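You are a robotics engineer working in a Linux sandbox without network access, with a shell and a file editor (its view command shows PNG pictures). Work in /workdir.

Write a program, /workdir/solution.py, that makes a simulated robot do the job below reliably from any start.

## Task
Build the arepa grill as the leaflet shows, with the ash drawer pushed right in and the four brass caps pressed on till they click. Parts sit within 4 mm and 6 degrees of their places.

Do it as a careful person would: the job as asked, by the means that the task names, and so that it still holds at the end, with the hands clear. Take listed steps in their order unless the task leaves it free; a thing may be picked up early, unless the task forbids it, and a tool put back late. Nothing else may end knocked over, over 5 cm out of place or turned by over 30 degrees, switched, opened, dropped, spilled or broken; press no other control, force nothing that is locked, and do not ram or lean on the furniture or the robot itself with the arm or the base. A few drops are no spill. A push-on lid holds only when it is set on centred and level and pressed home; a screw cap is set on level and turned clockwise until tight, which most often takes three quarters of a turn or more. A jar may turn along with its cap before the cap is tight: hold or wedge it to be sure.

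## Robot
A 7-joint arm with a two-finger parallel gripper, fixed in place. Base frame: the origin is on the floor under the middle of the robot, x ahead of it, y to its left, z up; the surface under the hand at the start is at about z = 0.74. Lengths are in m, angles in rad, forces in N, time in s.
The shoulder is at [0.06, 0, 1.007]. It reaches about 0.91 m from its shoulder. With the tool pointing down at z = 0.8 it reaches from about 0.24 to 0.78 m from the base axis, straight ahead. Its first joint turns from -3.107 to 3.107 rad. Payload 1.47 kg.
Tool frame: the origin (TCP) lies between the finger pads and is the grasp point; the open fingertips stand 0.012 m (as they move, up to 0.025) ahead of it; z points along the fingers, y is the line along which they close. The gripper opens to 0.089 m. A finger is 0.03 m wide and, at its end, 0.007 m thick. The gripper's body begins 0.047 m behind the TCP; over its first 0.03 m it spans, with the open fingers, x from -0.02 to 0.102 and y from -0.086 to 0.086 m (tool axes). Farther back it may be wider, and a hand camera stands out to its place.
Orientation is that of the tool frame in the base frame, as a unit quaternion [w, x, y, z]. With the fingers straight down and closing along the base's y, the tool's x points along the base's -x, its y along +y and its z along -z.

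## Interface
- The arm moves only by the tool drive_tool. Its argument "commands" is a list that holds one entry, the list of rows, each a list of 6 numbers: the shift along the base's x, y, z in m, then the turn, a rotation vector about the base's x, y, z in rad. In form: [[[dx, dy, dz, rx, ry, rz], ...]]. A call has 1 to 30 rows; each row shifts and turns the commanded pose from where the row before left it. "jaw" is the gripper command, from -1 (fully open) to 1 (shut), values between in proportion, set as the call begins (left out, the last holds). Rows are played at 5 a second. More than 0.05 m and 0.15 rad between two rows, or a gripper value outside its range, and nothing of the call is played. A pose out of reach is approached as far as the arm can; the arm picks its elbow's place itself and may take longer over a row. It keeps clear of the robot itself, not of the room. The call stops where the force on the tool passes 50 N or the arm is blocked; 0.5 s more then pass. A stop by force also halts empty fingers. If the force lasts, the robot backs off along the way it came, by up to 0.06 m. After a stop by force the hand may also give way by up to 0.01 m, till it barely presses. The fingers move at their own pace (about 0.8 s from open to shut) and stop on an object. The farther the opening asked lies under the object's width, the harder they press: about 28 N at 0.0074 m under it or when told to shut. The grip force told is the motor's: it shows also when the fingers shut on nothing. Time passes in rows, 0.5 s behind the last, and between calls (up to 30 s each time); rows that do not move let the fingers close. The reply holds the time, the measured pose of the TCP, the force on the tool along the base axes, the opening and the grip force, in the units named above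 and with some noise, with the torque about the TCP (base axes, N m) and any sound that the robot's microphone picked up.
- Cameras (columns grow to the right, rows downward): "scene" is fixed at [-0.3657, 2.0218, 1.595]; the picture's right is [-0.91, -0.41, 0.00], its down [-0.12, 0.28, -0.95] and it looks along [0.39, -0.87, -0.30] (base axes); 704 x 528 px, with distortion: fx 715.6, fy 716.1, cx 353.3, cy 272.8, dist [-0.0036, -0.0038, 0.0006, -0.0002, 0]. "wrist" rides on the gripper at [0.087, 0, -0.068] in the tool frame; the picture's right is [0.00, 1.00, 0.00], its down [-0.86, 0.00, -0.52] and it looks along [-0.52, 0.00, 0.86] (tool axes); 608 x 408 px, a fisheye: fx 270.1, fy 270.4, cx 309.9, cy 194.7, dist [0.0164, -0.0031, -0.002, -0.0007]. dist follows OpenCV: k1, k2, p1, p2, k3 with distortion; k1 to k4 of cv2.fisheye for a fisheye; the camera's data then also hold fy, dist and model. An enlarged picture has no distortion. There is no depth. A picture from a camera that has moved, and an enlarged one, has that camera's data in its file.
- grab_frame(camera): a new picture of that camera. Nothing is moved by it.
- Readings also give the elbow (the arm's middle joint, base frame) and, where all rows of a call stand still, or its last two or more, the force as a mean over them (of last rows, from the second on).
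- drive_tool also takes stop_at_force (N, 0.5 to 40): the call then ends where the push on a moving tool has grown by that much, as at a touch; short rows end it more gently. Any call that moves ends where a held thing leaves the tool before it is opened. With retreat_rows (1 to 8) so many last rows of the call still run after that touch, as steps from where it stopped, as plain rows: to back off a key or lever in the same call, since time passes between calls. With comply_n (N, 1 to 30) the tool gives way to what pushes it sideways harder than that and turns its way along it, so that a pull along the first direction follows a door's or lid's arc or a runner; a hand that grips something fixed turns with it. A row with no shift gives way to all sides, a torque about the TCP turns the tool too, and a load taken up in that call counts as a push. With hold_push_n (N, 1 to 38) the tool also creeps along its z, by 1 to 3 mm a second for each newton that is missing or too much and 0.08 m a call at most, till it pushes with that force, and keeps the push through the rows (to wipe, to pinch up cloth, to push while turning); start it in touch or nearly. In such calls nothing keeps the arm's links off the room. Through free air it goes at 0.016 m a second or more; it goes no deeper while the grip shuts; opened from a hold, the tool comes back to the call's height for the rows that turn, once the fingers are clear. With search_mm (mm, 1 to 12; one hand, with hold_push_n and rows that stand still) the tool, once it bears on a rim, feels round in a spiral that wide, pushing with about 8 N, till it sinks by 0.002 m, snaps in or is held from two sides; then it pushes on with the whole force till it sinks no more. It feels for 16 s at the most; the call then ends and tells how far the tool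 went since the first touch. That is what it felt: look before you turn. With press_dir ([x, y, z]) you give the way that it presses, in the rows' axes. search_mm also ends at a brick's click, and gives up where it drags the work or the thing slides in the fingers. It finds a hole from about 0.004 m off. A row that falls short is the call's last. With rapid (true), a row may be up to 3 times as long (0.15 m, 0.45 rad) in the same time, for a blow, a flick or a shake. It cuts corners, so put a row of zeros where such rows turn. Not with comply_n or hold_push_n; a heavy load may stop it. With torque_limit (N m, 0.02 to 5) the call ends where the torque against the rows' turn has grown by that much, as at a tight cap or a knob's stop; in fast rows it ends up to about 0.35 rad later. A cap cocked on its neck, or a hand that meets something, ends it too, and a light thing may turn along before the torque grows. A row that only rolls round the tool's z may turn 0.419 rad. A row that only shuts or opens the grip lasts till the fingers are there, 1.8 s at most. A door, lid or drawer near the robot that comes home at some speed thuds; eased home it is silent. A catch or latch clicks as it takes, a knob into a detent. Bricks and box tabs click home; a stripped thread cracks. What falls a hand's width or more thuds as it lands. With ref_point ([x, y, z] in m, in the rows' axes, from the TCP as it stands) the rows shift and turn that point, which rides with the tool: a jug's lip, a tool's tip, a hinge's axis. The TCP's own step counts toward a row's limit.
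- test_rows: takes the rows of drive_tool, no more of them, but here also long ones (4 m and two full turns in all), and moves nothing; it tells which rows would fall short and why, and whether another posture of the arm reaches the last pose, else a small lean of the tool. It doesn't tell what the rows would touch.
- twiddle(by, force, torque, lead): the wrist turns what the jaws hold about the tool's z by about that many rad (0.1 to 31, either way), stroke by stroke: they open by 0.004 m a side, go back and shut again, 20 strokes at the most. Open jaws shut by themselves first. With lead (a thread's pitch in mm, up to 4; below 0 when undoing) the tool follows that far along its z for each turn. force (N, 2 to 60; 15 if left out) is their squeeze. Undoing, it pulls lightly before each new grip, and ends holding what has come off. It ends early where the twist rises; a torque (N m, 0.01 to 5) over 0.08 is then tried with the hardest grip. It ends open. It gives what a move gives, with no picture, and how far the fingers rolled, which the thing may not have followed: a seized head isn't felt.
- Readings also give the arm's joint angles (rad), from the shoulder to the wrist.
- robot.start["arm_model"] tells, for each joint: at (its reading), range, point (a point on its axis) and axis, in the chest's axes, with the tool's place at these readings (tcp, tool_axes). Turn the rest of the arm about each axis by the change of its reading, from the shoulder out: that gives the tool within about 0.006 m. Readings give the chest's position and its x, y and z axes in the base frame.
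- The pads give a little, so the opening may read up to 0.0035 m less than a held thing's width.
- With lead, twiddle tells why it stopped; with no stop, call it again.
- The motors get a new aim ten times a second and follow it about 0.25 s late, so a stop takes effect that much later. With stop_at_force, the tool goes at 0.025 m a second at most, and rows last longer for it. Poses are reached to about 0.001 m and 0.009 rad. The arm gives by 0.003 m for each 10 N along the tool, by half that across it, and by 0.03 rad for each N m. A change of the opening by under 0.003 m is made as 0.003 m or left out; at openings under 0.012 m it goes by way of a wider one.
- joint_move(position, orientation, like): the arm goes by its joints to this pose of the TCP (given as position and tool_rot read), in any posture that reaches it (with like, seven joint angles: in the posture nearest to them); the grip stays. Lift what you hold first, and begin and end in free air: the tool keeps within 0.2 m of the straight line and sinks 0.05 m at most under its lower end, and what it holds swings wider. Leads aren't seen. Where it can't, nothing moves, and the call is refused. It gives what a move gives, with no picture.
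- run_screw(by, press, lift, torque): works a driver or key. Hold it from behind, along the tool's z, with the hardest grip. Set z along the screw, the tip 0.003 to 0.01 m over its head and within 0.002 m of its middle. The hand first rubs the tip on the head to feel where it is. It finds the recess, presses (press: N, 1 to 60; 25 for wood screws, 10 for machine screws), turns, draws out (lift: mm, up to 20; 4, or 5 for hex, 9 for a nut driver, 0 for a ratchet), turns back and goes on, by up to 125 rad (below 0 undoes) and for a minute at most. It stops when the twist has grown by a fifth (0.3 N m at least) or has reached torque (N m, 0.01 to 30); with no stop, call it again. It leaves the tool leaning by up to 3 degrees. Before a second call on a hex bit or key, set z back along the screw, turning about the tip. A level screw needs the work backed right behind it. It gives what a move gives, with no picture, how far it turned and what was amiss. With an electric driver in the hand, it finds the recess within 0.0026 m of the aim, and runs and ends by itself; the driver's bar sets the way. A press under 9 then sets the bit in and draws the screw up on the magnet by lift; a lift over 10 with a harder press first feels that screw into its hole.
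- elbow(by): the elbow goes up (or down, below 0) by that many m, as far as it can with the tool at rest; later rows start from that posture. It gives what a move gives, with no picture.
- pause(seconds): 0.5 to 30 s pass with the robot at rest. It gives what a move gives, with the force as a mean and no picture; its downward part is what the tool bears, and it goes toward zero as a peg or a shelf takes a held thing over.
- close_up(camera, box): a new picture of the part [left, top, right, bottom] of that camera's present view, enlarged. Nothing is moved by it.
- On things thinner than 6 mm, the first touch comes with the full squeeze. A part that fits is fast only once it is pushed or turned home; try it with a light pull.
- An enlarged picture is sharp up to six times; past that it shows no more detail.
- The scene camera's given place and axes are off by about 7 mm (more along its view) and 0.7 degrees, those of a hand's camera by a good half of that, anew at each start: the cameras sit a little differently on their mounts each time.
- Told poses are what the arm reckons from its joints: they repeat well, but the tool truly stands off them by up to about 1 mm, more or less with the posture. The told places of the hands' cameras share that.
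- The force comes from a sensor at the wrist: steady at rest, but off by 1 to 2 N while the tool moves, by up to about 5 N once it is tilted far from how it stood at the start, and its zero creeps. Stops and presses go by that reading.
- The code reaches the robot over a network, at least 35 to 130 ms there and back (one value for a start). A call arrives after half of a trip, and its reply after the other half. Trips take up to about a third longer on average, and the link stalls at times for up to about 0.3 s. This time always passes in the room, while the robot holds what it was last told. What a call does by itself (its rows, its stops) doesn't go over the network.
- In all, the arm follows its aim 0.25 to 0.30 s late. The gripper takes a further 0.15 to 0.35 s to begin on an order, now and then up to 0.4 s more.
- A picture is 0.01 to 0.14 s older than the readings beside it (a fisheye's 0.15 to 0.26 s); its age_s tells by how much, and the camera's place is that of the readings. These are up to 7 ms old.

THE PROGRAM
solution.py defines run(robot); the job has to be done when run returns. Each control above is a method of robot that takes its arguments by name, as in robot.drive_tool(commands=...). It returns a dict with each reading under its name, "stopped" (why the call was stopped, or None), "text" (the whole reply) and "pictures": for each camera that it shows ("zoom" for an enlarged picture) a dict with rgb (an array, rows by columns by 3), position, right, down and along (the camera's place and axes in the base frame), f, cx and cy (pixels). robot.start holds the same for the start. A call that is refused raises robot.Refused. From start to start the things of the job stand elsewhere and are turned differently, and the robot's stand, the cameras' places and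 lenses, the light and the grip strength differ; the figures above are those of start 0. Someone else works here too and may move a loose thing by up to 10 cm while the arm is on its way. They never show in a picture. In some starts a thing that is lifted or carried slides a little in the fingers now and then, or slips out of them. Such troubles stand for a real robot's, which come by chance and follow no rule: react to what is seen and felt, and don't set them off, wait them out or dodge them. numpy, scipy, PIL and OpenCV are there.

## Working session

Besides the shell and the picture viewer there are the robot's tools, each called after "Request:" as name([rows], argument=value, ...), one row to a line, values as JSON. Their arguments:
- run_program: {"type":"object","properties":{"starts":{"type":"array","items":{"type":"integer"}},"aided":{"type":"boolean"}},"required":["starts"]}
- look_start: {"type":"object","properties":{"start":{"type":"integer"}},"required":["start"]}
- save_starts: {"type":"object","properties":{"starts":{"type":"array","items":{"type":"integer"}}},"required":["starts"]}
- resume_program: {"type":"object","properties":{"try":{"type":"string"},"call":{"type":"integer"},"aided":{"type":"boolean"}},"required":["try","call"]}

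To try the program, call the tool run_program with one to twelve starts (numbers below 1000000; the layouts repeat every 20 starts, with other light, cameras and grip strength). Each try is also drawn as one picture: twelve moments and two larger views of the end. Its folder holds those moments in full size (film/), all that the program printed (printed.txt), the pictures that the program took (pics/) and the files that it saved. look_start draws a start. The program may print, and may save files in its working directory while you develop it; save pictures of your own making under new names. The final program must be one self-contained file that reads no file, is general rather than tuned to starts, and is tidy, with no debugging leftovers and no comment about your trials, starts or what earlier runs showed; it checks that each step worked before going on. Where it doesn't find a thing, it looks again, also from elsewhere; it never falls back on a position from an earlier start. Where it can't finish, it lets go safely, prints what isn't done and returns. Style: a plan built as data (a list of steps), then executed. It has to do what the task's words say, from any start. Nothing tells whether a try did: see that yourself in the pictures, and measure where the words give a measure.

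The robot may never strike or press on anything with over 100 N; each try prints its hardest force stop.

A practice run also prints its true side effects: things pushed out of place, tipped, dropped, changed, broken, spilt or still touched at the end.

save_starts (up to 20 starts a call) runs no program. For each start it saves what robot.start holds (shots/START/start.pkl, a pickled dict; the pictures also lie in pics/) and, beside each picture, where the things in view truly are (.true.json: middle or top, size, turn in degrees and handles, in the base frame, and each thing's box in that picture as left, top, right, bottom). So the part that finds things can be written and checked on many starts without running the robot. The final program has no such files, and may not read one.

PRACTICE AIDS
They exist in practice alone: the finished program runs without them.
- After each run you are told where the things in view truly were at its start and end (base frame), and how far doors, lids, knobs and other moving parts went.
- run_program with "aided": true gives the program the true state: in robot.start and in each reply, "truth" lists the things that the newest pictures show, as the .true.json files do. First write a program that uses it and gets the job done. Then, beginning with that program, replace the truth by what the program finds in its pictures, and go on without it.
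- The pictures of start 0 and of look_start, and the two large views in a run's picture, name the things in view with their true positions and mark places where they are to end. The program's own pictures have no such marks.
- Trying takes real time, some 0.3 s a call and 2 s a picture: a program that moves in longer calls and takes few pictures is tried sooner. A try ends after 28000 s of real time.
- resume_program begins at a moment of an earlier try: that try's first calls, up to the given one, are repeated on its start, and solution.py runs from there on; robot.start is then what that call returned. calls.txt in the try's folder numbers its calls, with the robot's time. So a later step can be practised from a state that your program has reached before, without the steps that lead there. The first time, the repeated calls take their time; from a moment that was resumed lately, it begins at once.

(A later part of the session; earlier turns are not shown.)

```bash
cd /workdir && sed -n 1,420p src/50_job.py
```

```text
# -------------------------------------------------------------------------------------- the job

BENCH_HEIGHT = 0.74
CRUISE = 0.165
DRAWER_PUSH = grips((0, -93.3, 5), [-90], 0, 0, (-18,))[0].pose


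def spreads(*rows):
    """Expected shifts (millimetres) and turns (degrees) of a thing: the usual ones, then wider ones."""
    return np.array(rows) * np.repeat([MM, DEG], 3)


FROM_ABOVE = spreads([7, 7, 0, 0, 0, 3.5], [16, 16, 0, 0, 0, 8])
UNDERFOOT = spreads([2.5, 2.5, 0, 0, 0, 1.2], [8, 8, 0, 0, 0, 4])
LYING = spreads([4, 4, 1, 0, 0, 2], [12, 12, 1, 0, 0, 6])
STANDING = spreads([3, 3, 0.7, 1.2, 0.7, 1.5], [5, 5, 3, 3, 2, 3])
CRADLED = spreads([0.8, 1.5, 0.3, 0, 0, 0.3], [2, 3, 1, 0.5, 0, 1])
IN_HAND = spreads([1.2, 0.7, 1.5, 0.7, 0.6, 0.7], [1.2, 0.7, 9, 0.7, 0.6, 0.7],
                  [4, 0.7, 4, 1, 3, 1], [9, 0.7, 9, 1, 9, 1])
SLID, HINGED = spreads([1.5, 0.7, 4, 0.7, 3, 0.7], [1.5, 2, 2, 4, 1.5, 1])
AT_REST = {"post": STANDING, "side panel": STANDING, "end panel": STANDING, "bar": CRADLED,
           "drawer": LYING, "grate": LYING, "cap": LYING * [1, 1, 1, 0, 0, 0]}
SEARCH_PLACES = np.array(list(itertools.product((0.42, 0.68), (-0.5, -0.25, 0, 0.25, 0.5))))


def berth(part):
    """How far above other things a part is carried: a tall one may hang lower than is thought."""
    return (45 if part.name in TALL_PARTS else 20) * MM


def lies_in(pose, seat):
    distance, angle = apart(pose, seat)
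    return distance < 4 * MM and angle < 5 * DEG


def between_rails(pose):
    """Whether the drawer, so posed in the base, can be pushed the rest of its way."""
    aside, out, above = np.abs(pose - DRAWER_SEAT)[:3, 3]
    return aside < 8 * MM and out < DRAWER_RUN - 10 * MM and above < 12 * MM and apart(pose, DRAWER_SEAT)[1] < 10 * DEG


class Builder:
    """Carries out the steps of the plan."""

    def __init__(self, robot):
        self.arm, self.scene = Arm(robot), Scene(BENCH_HEIGHT)
        self.base, self.fitted = None, []
        # What can go wrong in a step. The last three come of a picture that shows nothing to go by.
        self.mishaps = (Trouble, robot.Refused, ValueError, IndexError, cv2.error)
        # The part that is being dealt with, its grip, where it was and what carried it, and its seat in the base.
        self.part = self.held_by = self.taken_from = self.taken_off = self.seat = None
        self.astray = False

    # ------------------------------------------------------------------------------ getting about

    def raised(self, tool, clearance=CRUISE):
        """The pose, lifted till the hand is so far above the bench."""
        lowest = arm_points(tool, self.arm.opening)[0][:, 2].min()
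        return pulled_in(shift(z=max(self.scene.height + clearance - lowest, 0)) @ tool)

    def detour(self, goal):
        """Poses by which a small held part goes round other things, among which it would be hard to get at
        if it fell."""
        held, direct = self.held, self.arm.poses_through([goal], 0.5)
        if not held or held.shape.radius > 70 * MM:
            return []
        grasp = held.local @ shift(*held.shape.middle)
        corners = over_bare_bench(self.scene, held.middle(), (goal @ grasp)[:3, 3], without=[held])
        run, low = np.cumsum(np.linalg.norm(np.diff(corners, axis=0), axis=1)), min(self.arm.aim[2, 3], goal[2, 3])
        tools = [direct[round(part / run[-1] * (len(direct) - 1))] for part in run[:-1]]
        return [shift(*corner - (tool @ grasp)[:2, 3], low - tool[2, 3]) @ tool
                for corner, tool in zip(corners[1:], tools)]

    def crossing(self, goal):
        """Poses that lead from above the tool to above a goal. The empty hand goes over the whole kit; a
        part is carried no higher than the things on its way demand."""
        arm, scene, held = self.arm, self.scene, self.held
        poses = arm.poses_through([*self.detour(goal), goal], 0.6 if held else 0.9)
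        poses = np.array([pulled_in(pose) for pose in poses])
        relief = cv2.dilate(scene.relief(without=[held]), disc(20 * MM))
        floor = relief + berth(held) if held else np.maximum(relief + 20 * MM, CRUISE)
        load = apply(held.local, held.shape.skin(8 * MM)) if held else np.zeros((0, 3))
        ways = [np.vstack([arm_points(pose, arm.opening)[0], apply(pose, load)]) for pose in poses]
        lacking = np.array([(scene.height + values_at(floor, way) - way[:, 2]).max() for way in ways])
        lacking[[0, -1]] = np.maximum(lacking[[0, -1]], 0)
        least = poses[:, 2, 3] + lacking
        arch = np.minimum(np.maximum.accumulate(least), np.maximum.accumulate(least[::-1])[::-1])
        count = np.arange(len(arch))
        poses[:, 2, 3] = (arch - 25 * MM * np.maximum(np.abs(count - count[:, None]) - 1, 0)).max(axis=1)
        return [pulled_in(pose) for pose in poses]

    def travel(self, goal, opening=None):
        """Rises, crosses the bench, and comes down to a pose."""
        arm = self.arm
        if arm.cramped or arm.twisted and not self.held:
            self.unfold()
        if self.held:
            opening = None
            arm.lift_elbow()
        if opening is not None and abs(opening - arm.opening) > 2 * MM:
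            arm.move(self.raised(arm.aim))
        arm.move(*self.crossing(goal), goal, pace=0.9 if self.held else 1.0, opening=opening)

    def unfold(self):
        """Rises well clear of the bench, bit by bit if a joint is at its end, and gives the arm its plainest
        posture."""
        arm = self.arm
        for _ in range(30):
            with suppress(OutOfReach):
                arm.move(self.raised(arm.aim), self.raised(arm.aim, 0.34 if self.held else 0.28))
                out = bearing(arm.pose)
                return arm.unfold(hand(apply(flat(*SHOULDER[:2], self.scene.height, out), [0.44, 0, 0.35]), out))
            arm.lift_elbow()
        raise Trouble("the arm cannot rise")

    def vantage(self, pose, height):
        """A pose from which the camera looks down on a place; the more steeply, the farther out it is."""
        out = bearing(pose)
        lean = np.interp(np.linalg.norm(pose[:2, 3] - SHOULDER[:2]), [0.33, 0.5], [0, CAMERA_SLANT])
        spot = apply(flat(*pose[:2, 3], self.scene.height, out), [-0.02 - 0.09 * lean, 0, height])
        return self.raised(hand(spot, out, lean))

    def three_sides(self, place):
        """Poses from which the camera looks down on a place from three sides."""
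        out = np.linalg.norm(place[:2] - SHOULDER[:2])
        middle = flat(*SHOULDER[:2], 0, bearing(shift(*place))) @ shift(x=np.clip(out, 0.47, 0.7))
        offsets = (0, 0.11), (-0.1 if out > 0.6 else 0.1, 0), (0, -0.11)
        return [self.vantage(middle @ shift(*offset), 0.24) for offset in offsets]

    def standpoint(self, part, tool):
        """Where to look at a part from, with the fingers drawn back to this pose: a panel is hard to judge edge-on."""
        sides = [shift(z=12 * MM) @ tool @ shift(y=y) for y in (-40 * MM, 40 * MM) if part.name in PANELS]
        sides = [side for side in sides if self.scene.room(side, self.held_by.opening, self.scene.solids()) > 0]
        return min(filter(within_reach, sides), key=lambda side: abs(stretch(side) - 0.4), default=tool)

    # ------------------------------------------------------------------------------------ looking

    def sight(self, thing, view, choices, pivot=None):
        """Fits a thing, with all that it carries, to a view; tells how surely it is there, if at all."""
        shape, others = self.scene.group_shape(thing), self.scene.solids(without=self.scene.group(thing))
        best, gain = Fit(thing.pose, 0.0, 0), 0.14 if thing is self.held else 0.07
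        for spread in choices:
            if best.support < PLAINLY_SEEN:
                found = fit(shape, thing.pose, [view], spread, others, pivot)
                best = found if found.support > best.support + gain else best
        if best.support > thing.least_support:
            thing.pose = best.pose
            return best.support
        return 0.0

    def close_up(self, thing, margin=8):
        return self.arm.look_at(np.vstack([other.corners() for other in self.scene.group(thing)]), margin)

    def sight_part(self, part):
        """Whether a part is seen from here, about where it should be."""
        if part.carrier is None:
            return self.sight(part, self.close_up(part), LYING, level_axes(part.shape, part.pose))
        return self.sight(part, self.close_up(part), AT_REST[part.name])

    def glance(self, thing, turns=(0,)):
        """Whether a thing lies on the bench about where it was, after one of the turns, as seen from here."""
        view, last, found = self.close_up(thing, 14), thing.pose, []
        for angle in turns:
            thing.pose = last @ turn(z=angle * DEG)
            found.append((self.sight(thing, view, FROM_ABOVE, level_axes(thing.shape, thing.pose)), thing.pose))
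        support, thing.pose = max(found, key=lambda pair: pair[0])
        return support > 0

    def inspect(self, thing, turns=(0,)):
        """The same, as seen from right above it."""
        self.travel(self.vantage(thing.pose, 0.26 if thing is self.base and self.fitted else 0.22), FULL_OPENING)
        return self.glance(thing, turns)

    def tour(self, stations, look):
        """The views that look gives at each of the stations, from the nearer end on."""
        views, nearer_last = [], apart(self.arm.pose, stations[-1])[0] < apart(self.arm.pose, stations[0])[0]
        for station in stations[::-1] if nearer_last else stations:
            self.travel(station, FULL_OPENING)
            views.append(look())
        return views

    def scan(self):
        """Views of the whole bench from above."""
        stations = [hand((0.52, y, self.scene.height + 0.37), 0, CAMERA_SLANT) for y in np.linspace(0.44, -0.44, 5)]
        return self.tour(stations, self.arm.look)

    def locate(self, thing, turns=(0,)):
        """Finds a thing on the bench: where it was, else round about, else anywhere."""
        last, others = thing.pose, self.scene.solids(without=self.scene.group(thing))
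        if self.inspect(thing, turns):
            return
        if thing.name in RESTS:
            return self.hunt(thing)
        for look_round in (lambda: [self.arm.look()], self.scan):
            found = Bench(look_round(), self.scene.height).find(thing.name, self.scene.group_shape(thing), others)
            for thing.pose in sorted(found[:4], key=lambda pose: apart(pose, last)[0] > 0.15)[:3]:
                if self.inspect(thing, LOOKALIKES.get(thing.name, [0])):
                    return
        thing.pose = last
        raise Trouble(f"the {thing.name} was not found")

    def finds_round(self, finder, place, guesses):
        """What may be a lost part round a place, each seen closely, the likeliest first."""
        for finds in finder.likeliest(self.tour(self.three_sides(place), self.arm.look), place, guesses):
            middle = apply(finds[0].pose, finder.shape.middle)
            around = middle + (finder.shape.radius + 20 * MM) * box(1, 1, 0)
            yield finder.surest(finds, self.tour(self.three_sides(middle), lambda: self.arm.look_at(around)))

    def hunt(self, part, guesses=()):
        """Finds a part that has fallen or been moved, however it lies: round where it was, else farther off.
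        A doubtful find ends the search only as long as no grip on the part has failed."""
        finder, last = Finder(self.scene, part), part.middle()[:2]
        farther = [place for place in SEARCH_PLACES if values_at(self.scene.to_edge, place) > -50 * MM]
        best, least, plain = None, 0.52, False
        for place in last, *sorted(farther, key=lambda place: np.linalg.norm(place - last)):
            for find in self.finds_round(finder, place, [part.pose, *guesses]):
                score = find.support + find.merit - (0 if place is last else 0.15)
                if find.support > 0.35 and score > least:
                    best, least, plain = find, score, find.support + find.merit > 0.8
                if plain:
                    break
            if plain or best and place is last and not part.failed_grips.total():
                break
        if not best:
            raise Trouble(f"the {part.name} was not found")
        sunk = max(self.scene.height - apply(best.pose, part.shape.corners)[:, 2].min(), 0)
        part.carrier, part.local, part.least_support = None, shift(z=sunk) @ best.pose, min(SEEN, best.support - 0.15)

    def look_round_base(self):
        """Makes sure of where the base is, and of the loose parts near it."""
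        self.locate(self.base)
        near = [part for part in self.scene.named("grate", "cap", "drawer")
                if part.carrier is None and apart(part.pose, self.base.pose)[0] < 0.3]
        for part in [part for part in near if not self.glance(part)]:
            self.locate(part)

    def calibrate(self):
        """Learns how the camera sits on the hand, and, by touch, how high the bench is."""
        arm, base, views = self.arm, self.base, []
        out = bearing(base.pose)
        for yaw, lean in ((-90 * DEG, 0), (0, 0), (90 * DEG, 0), (0, CAMERA_SLANT)):
            spot = apply(flat(*base.pose[:3, 3], out + yaw), [-0.02 - 0.04 * lean, 0, 0.22 - 0.05 * lean])
            self.travel(pulled_in(hand(spot, out + yaw, lean)), FULL_OPENING)
            views.append(self.close_up(base, 14))
        _, base.pose, support = fit_mount(views, base.shape, base.pose)
        if support < SEEN:
            raise Trouble("the base is not where it was")
        touch = hand(apply(base.pose, [0, 0, PLATE_TOP * MM + fingertip(0)]), out)
        self.travel(shift(z=15 * MM) @ touch, 0.0)
        untouched = arm.feel(shift(z=-7 * MM) @ touch, 4, stride=1.5 * MM)
        error = arm.pose[2, 3] - touch[2, 3]
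        arm.move(shift(z=40 * MM) @ touch)
        if untouched or abs(error) > 6 * MM:
            raise Trouble("the base was not felt where it was seen")
        self.scene.height += error
        arm.mount_error, base.pose, _ = fit_mount(views, base.shape, shift(z=error) @ base.pose)

    def survey(self):
        """Finds all the parts, and what else is on the bench."""
        scene = self.scene = Scene(self.scene.height)

        def add(name):
            for pose in bench.find(name, loaded_shape(name, PACKED.get(name, ())), scene.solids()):
                thing = Thing(name, pose)
                scene.things += [thing, *(Thing(part, pose @ place, thing) for part, place in PACKED.get(name, ()))]
                return thing
            raise Trouble(f"the {name} was not found")

        views = self.scan()
        bench = Bench(views, scene.height)
        self.base = add("base")
        self.calibrate()
        for view in views:
            view.pose = view.told @ self.arm.mount_error
        bench = Bench(views, scene.height)
        found = [add(name) for name in ("rack", "grate", "drawer", "holder")]
        caps = bench.caps(scene.solids())[:4]
        if len(caps) < 4:
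            raise Trouble("not all the caps were found")
        scene.things += [Thing("cap", pose) for pose in caps]
        top, clutter = bench.top_and_clutter(scene.solids())
        scene.to_edge, scene.to_clutter = distance_from(~top), distance_from(clutter)
        for thing in *found, self.base:
            self.locate(thing, LOOKALIKES.get(thing.name, [0]))

    # ------------------------------------------------------------------------ taking and leaving

    def reach_in(self, tool):
        """Brings the open fingers from just behind a pose to it."""
        self.arm.settle(tool @ BACK_OFF)
        if not self.arm.feel(tool, 8):
            self.arm.move(tool @ BACK_OFF, pace=0.4)
            raise Trouble("the fingers met something")

    def pinch(self, grip):
        self.arm.grip(0)
        if not 0.4 * grip.width < self.arm.opening or abs(self.arm.opening - grip.width) > 4 * MM:
            self.open_and_leave(grip)
            raise Trouble("the fingers did not close on the part")

    def open_and_leave(self, grip):
        self.arm.grip(min(max(grip.opening, self.arm.opening + 4 * MM), FULL_OPENING))
        self.arm.move(pulled_in(self.arm.aim @ BACK_OFF), pace=0.4)

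    @property
    def held(self):
        return self.part if self.part and self.part.carrier is self.arm else None

    @property
    def lost_hold(self):
        return self.held is not None and self.arm.opening < 0.4 * self.held_by.width

    def take(self, part, grip):
        """Picks a part up. A grip that fails is less likely to be chosen again."""
        arm, carrier = self.arm, part.carrier
        self.part, self.held_by, self.taken_from, self.taken_off = part, grip, part.pose, carrier
        part.failed_grips[id(grip)] += 2
        self.travel(self.standpoint(part, part.pose @ grip.entry @ BACK_OFF), grip.opening)
        if not self.sight_part(part):
            self.astray = True
            raise Trouble(f"the {part.name} was not where it had been")
        self.taken_from, self.astray = part.pose, carrier is None
        self.reach_in(part.pose @ grip.entry)
        if grip.entry is not grip.pose:
            arm.feel(arm.aim @ shift(z=2 * MM), 4, stride=1 * MM)
        self.pinch(grip)
        part.carrier, part.local, part.least_support = arm, inv(grip.entry), SEEN
        arm.sounds, self.astray = "", False
        dangles = part.name == "side panel" and grip.width > 4 * MM and tilt_of(part.pose) > 10 * DEG
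        if not arm.feel(shift(z=0.12 if dangles else KINDS[part.name].lift) @ arm.aim, 30) and not self.lost_hold:
            arm.feel(self.holding(self.taken_from), 10)
            self.let_go(carrier)
            raise Trouble(f"the {part.name} did not come free")
        part.failed_grips[id(grip)] -= 2
        self.check_grip()
        if dangles:
            self.sight_swing()

    def sight_swing(self):
        """Sees how far a side panel has swung down on the tooth by which it is held."""
        part = self.held
        view = self.arm.look_at(apply(part.pose, [0, 0, NOTCH_FLOOR * MM]) + box(0.1, 0.1, (-0.1, 0)))
        starts = [part.pose @ swung(angle * DEG) for angle in range(-120, 121, 10)]
        fits = [fit(part.shape, start, [view], HINGED, pivot=shift(z=NOTCH_FLOOR * MM))
                for start in starts if start[2, 2] > part.pose[2, 2] - 0.01]
        part.pose = max(fits, key=lambda found: found.support).pose
        self.check_hold(view)

    def present_grip(self):
        return [self.held_by._replace(pose=inv(self.held.local), entry=inv(self.held.local))]

    def let_go(self, carrier=None):
        self.held.hand_over(carrier)
        self.open_and_leave(self.held_by)

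    def check_grip(self):
        if self.lost_hold:
            raise Trouble(f"the {self.held.name} slipped out of the fingers")

    def holding(self, pose):
        """The tool's pose that gives the held part this pose."""
        return pose @ inv(self.held.local)

    def check_hold(self, view):
        """Sees how the part sits in the fingers. A tall one may have slid a good way down, and swung."""
        part, last = self.held, self.held.pose
        plumb = inv(last) @ hand(self.arm.pose[:3, 3], heading(self.arm.pose))
        support = self.sight(part, view, IN_HAND, pivot=plumb)
        if support < PLAINLY_SEEN and part.name in TALL_PARTS:
            starts = [last @ plumb @ shift(z=sag * MM) @ turn(y=swing * DEG) @ inv(plumb)
                      for sag, swing in itertools.product((0, 10, 20, 30), (0, 10, -10, 20, -20, 32, -32))]
            fits = [fit(part.shape, start, [view], SLID, self.scene.solids(without=[part]), plumb) for start in starts]
            best = max(fits, key=lambda found: found.support * min(found.samples / 50, 1))
            if best.support > max(support + 0.14, PLAINLY_SEEN) and best.samples > 40:
                part.pose, support = best.pose, best.support
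        if not support:
            raise Trouble(f"the {part.name} is not seen in the fingers")

    def put_down(self, pose, carrier=None):
        """Lowers the held part into its packing, or else to a pose or till it bears on something, and lets go."""
        self.travel(self.holding(shift(z=40 * MM) @ pose))
        if carrier:
            self.check_hold(self.close_up(self.held))
            self.arm.settle(self.holding(shift(z=25 * MM) @ pose))
        self.arm.feel(self.holding(shift(z=-4 * MM) @ pose), 4)
        self.check_grip()
        if carrier and self.held.pose[2, 3] > pose[2, 3] + 8 * MM:
            raise Trouble(f"the {self.held.name} did not go into the {carrier.name}")
        self.let_go(carrier)

    def square_up(self):
        """Stands a panel that is held by its faces on the bench, lets it settle between the fingers, and
        grips it anew."""
        arm, scene, part, grip = self.arm, self.scene, self.held, self.held_by
        others, kept_free = scene.solids(without=[part]), working_area([self.base.pose])[1] | (scene.to_edge < 85 * MM)
        for spot in free_spots(scene, part, np.eye(4), kept_free):
            tool, anew = self.holding(spot), spot @ grip.pose
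            if all(handy(pose) and usable(scene, grip.opening, pose, others, 0.14) for pose in (tool, anew)):
                arm.move(self.raised(arm.aim, 0.26), pace=0.5)
                self.travel(shift(z=0.14) @ tool)
                arm.move(shift(z=60 * MM) @ tool, pace=0.5)
                arm.feel(shift(z=-12 * MM) @ tool, 4)
                arm.grip(9 * MM)
                arm.feel(anew, 4)
                arm.grip(0)
                part.pose = spot
                self.check_grip()
                return arm.move(shift(z=30 * MM) @ arm.aim, pace=0.3)

    def shift_part(self, part, move):
        """Moves a part to a spot on the bench, and sees how it has come to lie."""
        turned_over, self.seat = part.name in PANELS or part.pose[2, :3] @ move.release[2, :3] < np.cos(30 * DEG), None
        self.take(part, move.grip)
        self.put_down(move.release, self.scene.named("rack")[0] if racked(part, move.spot) else None)
        part.pose = move.spot
        if turned_over or not self.inspect(part):
            self.astray = True
            self.recover()
```

```bash
cd /workdir && sed -n 420,760p src/50_job.py
```

```text
    def shove(self, part):
        """Moves a part that cannot be gripped to where there is more room, and sees how it has come to lie."""
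        arm, (start, way) = self.arm, next(shoves(self.scene, part), (None, None))
        self.scene.caution = max(self.scene.caution - 1 / 3, 0)
        if start is None:
            raise Trouble(f"there is no grip for the {part.name}")
        self.part, self.taken_from, self.seat, self.astray = part, part.pose, None, True
        self.travel(start @ BACK_OFF, 0.0)
        self.reach_in(start)
        if lies_flat(part):
            arm.feel(shift(z=-14 * MM) @ start, 4, stride=1.5 * MM)
            rows = [STILL] * 3 + [np.r_[way, 0, 0, 0] / 20] * 20
            arm.drive(rows, hold_push_n=18, press_dir=[0, 0, -1])
            arm.aim = arm.pose
        else:
            arm.feel(shift(*way) @ arm.aim, 15 if part.name in PANELS else 8)
        part.pose = shift(*arm.pose[:2, 3] - start[:2, 3]) @ part.pose
        arm.move(shift(*-3 * MM * unit(way)) @ arm.aim @ BACK_OFF, pace=0.4)
        self.recover()
        moved = np.linalg.norm(part.middle() - apply(self.taken_from, part.shape.middle))
        part.failed_shoves = [] if moved > 8 * MM else [*part.failed_shoves, way]

    def resting_place(self, part):
        """Where to let go of a held part: where it lay, or, if it does not stand by itself there, in a free spot."""
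        if not self.taken_off and part.name not in PANELS:
            return self.taken_from
        spots = free_spots(self.scene, part, RESTS[part.name][-1], working_area([self.base.pose])[1])
        moves = moves_to(self.scene, part, part.pose, spots, self.present_grip())
        return next((move.release for move in moves), self.taken_from)

    def recover(self):
        """Puts down a part that is of no use as it is held, and looks for one that has gone astray."""
        part, grip = self.part, self.held_by
        if self.lost_hold:
            part.hand_over(None)
            self.astray = True
            self.arm.grip(grip.opening)
        elif self.held:
            part.failed_grips[id(grip)] += 2
            if self.seat is None or part.failed_grips[id(grip)] > (4 if part.name in PANELS else 2):
                self.astray = True
                self.put_down(self.resting_place(part))
            elif part.name in PANELS and grip.width < 4 * MM:
                self.square_up()
        if self.astray:
            self.hunt(part, [self.taken_from] + ([] if self.seat is None else [self.base.pose @ self.seat]))
            self.astray = False

    # ----------------------------------------------------------------------------------- the base

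    def clear_way(self, route):
        """Moves loose parts out of the way of the base, of the drawer, and of the hand."""
        swept, beside = working_area(route)
        for part in self.scene.named("grate", "cap"):
            needed = swept | beside if part.name == "cap" else swept
            if part.carrier is None and (self.scene.cover([part]) & needed).any():
                move = first_move(self.scene, part, swept | beside, lambda spot: True)
                if not move:
                    self.shove(part)
                    raise Trouble(f"the {part.name} could not be lifted out of the way")
                self.shift_part(part, move)

    def drag(self, sense, leg):
        """Draws the base along a leg of its route, as far as one grip allows."""
        arm, base, scene = self.arm, self.base, self.scene
        others, way = scene.solids(without=scene.group(base)), unit(leg[-1][:3, 3] - leg[0][:3, 3])

        def merit(grip):
            tools = [pose @ grip.pose for pose in leg]
            free = list(itertools.takewhile(lambda tool: usable(scene, grip.opening, tool, others, 0), tools))
            lever = 0 if sense else np.cross(way, tools[0][:3, 3] - leg[0][:3, 3])[2]
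            roll = max(abs(wrist_roll(tool)) for tool in tools)
            return len(free) - 20 * abs(lever) - 0.1 * roll - 10 * base.failed_grips[id(grip)], grip, free

        options = [merit(grip) for grip in rib_grips(sense)
                   if usable(scene, grip.opening, base.pose @ grip.entry, scene.solids(), 0)]
        _, grip, tools = max(options, key=lambda option: option[0], default=(0, None, []))
        if len(tools) < 3:
            raise Trouble("the base cannot be gripped")
        self.travel(base.pose @ grip.entry @ BACK_OFF, grip.opening)
        if not self.sight(base, self.close_up(base), UNDERFOOT):
            return
        self.reach_in(base.pose @ grip.entry)
        if not sense:
            self.pinch(grip)
            tools.append(shift(*7 * MM * unit(tools[-1][:3, 3] - tools[-3][:3, 3])) @ tools[-1])
        try:
            pressed = [shift(z=-2 * MM * abs(sense)) @ tool for tool in tools]
            arm.feel(pressed[0], 35)
            for first in range(1, len(pressed), 5):
                some = pressed[first:first + 5]
                rows = [step_between(*pair) / 2 for pair in zip([arm.aim, *some], some) for _ in range(2)]
                if not arm.drive(rows, stop_at_force=35) or sense and abs(arm.torque[2]) < 0.15:
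                    break
            else:
                arm.drive([STILL] * 3)
        finally:
            moved = arm.pose @ inv(grip.pose)
            base.pose = flat(*moved[:2, 3], scene.height, yaw_of(moved))
            if sense:
                arm.feel(arm.aim @ inv(grip.pose) @ grip.entry, 15)
            self.open_and_leave(grip)
        distance, angle = apart(base.pose, leg[0])
        if distance < 6 * MM and angle < 2 * DEG:
            base.failed_grips[id(grip)] += 1
            raise Trouble("the base did not follow")

    def place_base(self):
        """Brings the base to where the arm can work all round it, and clears the drawer's lane."""
        for number in range(1, 13):
            self.look_round_base()
            legs = base_route(self.scene, reluctance=0.5 * number)
            self.clear_way([self.base.pose, *(pose for _, leg in legs for pose in leg)])
            if not legs:
                return
            self.drag(*legs[0])
        raise Trouble("the base could not be brought into place")

    def clear_lane(self):
        self.look_round_base()
        self.clear_way([self.base.pose])

    # ---------------------------------------------------------------------------- fitting a part

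    def at(self, seat, out=0.0, height=0.0):
        """The tool's pose that holds the part so far out of, and above, its seat."""
        return self.holding(self.base.pose @ shift(y=-out, z=height) @ seat)

    def short_of(self, seat):
        """How far the part still is from its seat, along the base's axes."""
        return (inv(self.base.pose) @ self.part.pose)[:3, 3] - seat[:3, 3]

    def line_up(self, seat, out, height):
        """Carries the held part to a pose off its seat, and sights it and the grill there."""
        part, base = self.held, self.base
        self.travel(pulled_in(self.at(seat, out, height)))
        around = np.vstack([apply(base.pose @ seat, part.shape.corners), part.corners()])
        view = self.arm.look_at(np.vstack([around + side for side in box(25, 25, 0) * MM]))
        self.check_hold(view)
        if not self.sight(base, view, UNDERFOOT, pivot=shift(*seat[:3, 3])):
            self.locate(base)
            raise Trouble("the base is not where it was")

    def lower_in(self, seat):
        """Lowers the held part into its seat, and lets go once it is felt to be there."""
        arm, part, mouth = self.arm, self.held, KINDS[self.held.name].mouth
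        self.line_up(seat, 0, mouth + berth(part))
        arm.settle(pulled_in(self.at(seat, height=mouth + berth(part) - 10 * MM)))
        easing = ((10 * MM, 4 * MM), (-10 * MM, 2 * MM)) if part.name in PANELS else ()
        if all(arm.feel(self.at(seat, height=mouth + above), 4, stride) for above, stride in easing):
            arm.feel(self.at(seat, height=-6 * MM), 10, stride=4 * MM)
        self.check_grip()
        short = self.short_of(seat)[2]
        if short > KINDS[part.name].play:
            arm.feel(shift(z=max(mouth - short, 0) + 15 * MM) @ arm.aim, 30)
            raise Trouble(f"the {part.name} did not go down")
        self.let_go(self.base)
        self.check_place()

    def slide_in(self, seat):
        """Sets the drawer down before the grill, and runs it in between the rails."""
        arm = self.arm
        self.line_up(seat, DRAWER_RUN + 10 * MM, 100 * MM)
        arm.lift_elbow()
        arm.move(self.at(seat, DRAWER_RUN + 10 * MM, 30 * MM), pace=0.7)
        arm.settle(self.at(seat, DRAWER_RUN, 15 * MM))
        arm.feel(self.at(seat, DRAWER_RUN, 1 * MM), 4)
        arm.feel(self.at(seat, 6 * MM, 1 * MM), 10)
        self.check_grip()
        if -self.short_of(seat)[1] > KINDS["drawer"].play:
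            arm.feel(self.at(seat, DRAWER_RUN + 10 * MM, 2 * MM), 30)
            raise Trouble("the drawer did not go in")
        self.let_go(self.base)

    def push(self, contact, way, run, force, done):
        """Pushes with shut fingers, from so far before the pose where they should meet resistance, deeper and
        deeper till done holds for how far before it they are; tells whether it came to that."""
        arm, start = self.arm, shift(*-run * way) @ contact
        if apart(arm.aim, start @ BACK_OFF)[0] > 60 * MM:
            self.travel(start @ BACK_OFF, 0.0)
        arm.move(start @ BACK_OFF, opening=0.0, pace=0.5)
        arm.move(start, pace=0.4)
        for depth in 10 * MM, 20 * MM, 32 * MM:
            arm.feel(shift(*depth * way) @ contact, force, stride=2 * MM)
            home = done((contact[:3, 3] - arm.pose[:3, 3]) @ way)
            if home:
                break
        arm.move(start, start @ BACK_OFF, pace=0.4)
        return home

    def push_drawer(self):
        contact, inward = self.base.pose @ self.seat @ DRAWER_PUSH, self.base.pose[:3, 1]
        if not self.push(contact, inward, 25 * MM - self.short_of(self.seat)[1], 10, lambda short: short < 4 * MM):
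            self.look_again("did not go right in")
        self.check_place()

    def press_cap(self):
        contact = hand(apply(self.base.pose @ self.seat, [0, 0, CAP_TOP * MM + fingertip(0)]), heading(self.arm.aim))
        if not self.push(contact, np.array([0, 0, -1.0]), 12 * MM, 40, lambda short: "snap" in self.arm.sounds):
            self.look_again("did not click")

    def look_again(self, fault):
        """Reports a fault of the part that is being fitted, and sees to it that the part is looked for."""
        self.astray = True
        self.locate(self.base)
        raise Trouble(f"the {self.part.name} {fault}")

    def spares(self, name):
        """The parts of that name that are still to be fitted: one that is being dealt with, then the nearest."""
        return sorted((part for part in self.scene.named(name) if part not in self.fitted),
                      key=lambda part: (part is not self.part, np.linalg.norm(part.pose[:2, 3] - SHOULDER[:2])))

    def fetch(self, name, goals):
        """Takes a spare part with a grip that also serves at one of the goals; lays it more handily first,
        if need be."""
        scene, choices, kept_free = self.scene, KINDS[name].grips, working_area([self.base.pose])[1]
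        bend = STRAINED if name in (*PANELS, "drawer") else WELL_BENT
        for _ in range(5):
            for part in self.spares(name):
                choice = choose_grip(scene, part, choices, goals, bend=bend)
                if choice:
                    self.seat = inv(self.base.pose) @ choice[1]
                    self.take(part, choice[0])
                    if apart(part.local, inv(choice[0].pose))[1] > 3 * DEG:
                        choice = choose_grip(scene, part, self.present_grip(), goals, bend=bend)
                        self.seat = choice and inv(self.base.pose) @ choice[1]
                        if not choice:
                            raise Trouble(f"the {name} hangs askew")
                    return
                move = first_move(scene, part, kept_free,
                                  lambda spot: choose_grip(scene, part, choices, goals, spot, bend))
                if move:
                    self.shift_part(part, move)
                    break
            else:
                loose = [part for part in self.spares(name) if part.carrier is None]
                if not loose:
                    break
                self.shove(loose[0])
        raise Trouble(f"there is no grip for the {name}")

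    def check_place(self):
        """Checks by sight that the part sits in its seat."""
        part = self.part
        part.carrier, part.local = self.base, self.seat
        if self.arm.opening < self.held_by.width:
            self.arm.grip(self.held_by.opening)
        self.arm.settle(self.standpoint(part, self.arm.aim))
        if not self.sight_part(part) or not lies_in(part.local, self.seat):
            self.look_again("is not seen in its place")
        part.local = self.seat

    def mount(self, name, seat, way, finish):
        """Brings a part to its seat in the given way, unless it has been found there after trouble, and finishes it."""
        seats, found_in = [seat @ turn(z=angle * DEG) for angle in KINDS[name].turns], []
        if not self.held and self.part in self.spares(name):
            pose = inv(self.base.pose) @ self.part.pose
            found_in = [seat for seat in seats if lies_in(pose, seat) or name == "drawer" and between_rails(pose)]
        if found_in:
            self.seat = found_in[0]
        else:
            if not self.held:
                self.fetch(name, [self.base.pose @ seat for seat in seats])
            way(self, self.seat)
        if finish:
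            finish(self)
        self.part.carrier, self.part.local = self.base, self.seat
        self.fitted.append(self.part)

    def withdraw(self):
        """Takes the hand clear of the grill, and looks it over from above."""
        self.locate(self.base)

    def give_up(self):
        """Puts back what is held, and takes the hand out of the way."""
        with suppress(*self.mishaps):
            if self.held and not self.lost_hold:
                self.put_down(self.taken_from, self.taken_off)
        with suppress(*self.mishaps):
            self.arm.grip(min(self.arm.opening + 20 * MM, FULL_OPENING))
            self.arm.move(self.raised(self.arm.aim, 0.25), pace=0.5)

    def attempt(self, step):
        """Carries out a step, and tries again after trouble till the same one keeps coming up; tells
        whether it was done."""
        troubles, self.scene.caution = Counter(), 1.0
        while max(troubles.values(), default=0) < 5 and troubles.total() < 15:
            try:
                self.recover()
                step.action(self, *step.arguments)
                return True
            except self.mishaps as trouble:
                print(f"{step.title}: {trouble}")
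                troubles[str(trouble)] += 1
        return False


Step = namedtuple("Step", "title action arguments", defaults=[()])
POST_FOOT = SOCKET_TOP - TENON
CORNERS = [(x, y) for y in (SOCKET_Y, -SOCKET_Y) for x in (-SOCKET_X, SOCKET_X)]


def mounting(name, places, way, finish=None):
    """The steps that fit a part in each of the places."""
    return [Step(f"{name} {number} of {len(places)}", Builder.mount, (name, part_pose(*place), way, finish))
            for number, place in enumerate(places, 1)]


PLAN = [
    Step("unfolding the arm", Builder.unfold),
    Step("finding the parts", Builder.survey),
    Step("base", Builder.place_base),
    *mounting("post", [(x, y, POST_FOOT) for x, y in CORNERS], Builder.lower_in),
    *mounting("side panel", [(0, y, SOCKET_TOP) for y in (SOCKET_Y, -SOCKET_Y)], Builder.lower_in),
    *mounting("end panel", [(x, 0, SOCKET_TOP, 90) for x in (-SOCKET_X, SOCKET_X)], Builder.lower_in),
    Step("clearing the drawer's lane", Builder.clear_lane),
    *mounting("drawer", [(0, STOP_Y - 2.5 - DRAWER_BACK, PLATE_TOP)], Builder.slide_in, Builder.push_drawer),
    *mounting("grate", [(0, 0, SOCKET_TOP + LEDGE_TOP)], Builder.lower_in),
    *mounting("bar", [(x, 0, SOCKET_TOP + NOTCH_FLOOR + 5) for x in NOTCHES], Builder.lower_in),
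    *mounting("cap", [(x, y, POST_FOOT + POST_TOP) for x, y in CORNERS], Builder.lower_in, Builder.press_cap),
    Step("withdrawing", Builder.withdraw),
]


def run(robot):
    """Goes through the plan; where a step cannot be done, lets go and tells what is left."""
    builder = Builder(robot)
    for number, step in enumerate(PLAN):
        if not builder.attempt(step):
            builder.give_up()
            print("Not done:", ", ".join(step.title for step in PLAN[number:]))
            return
```

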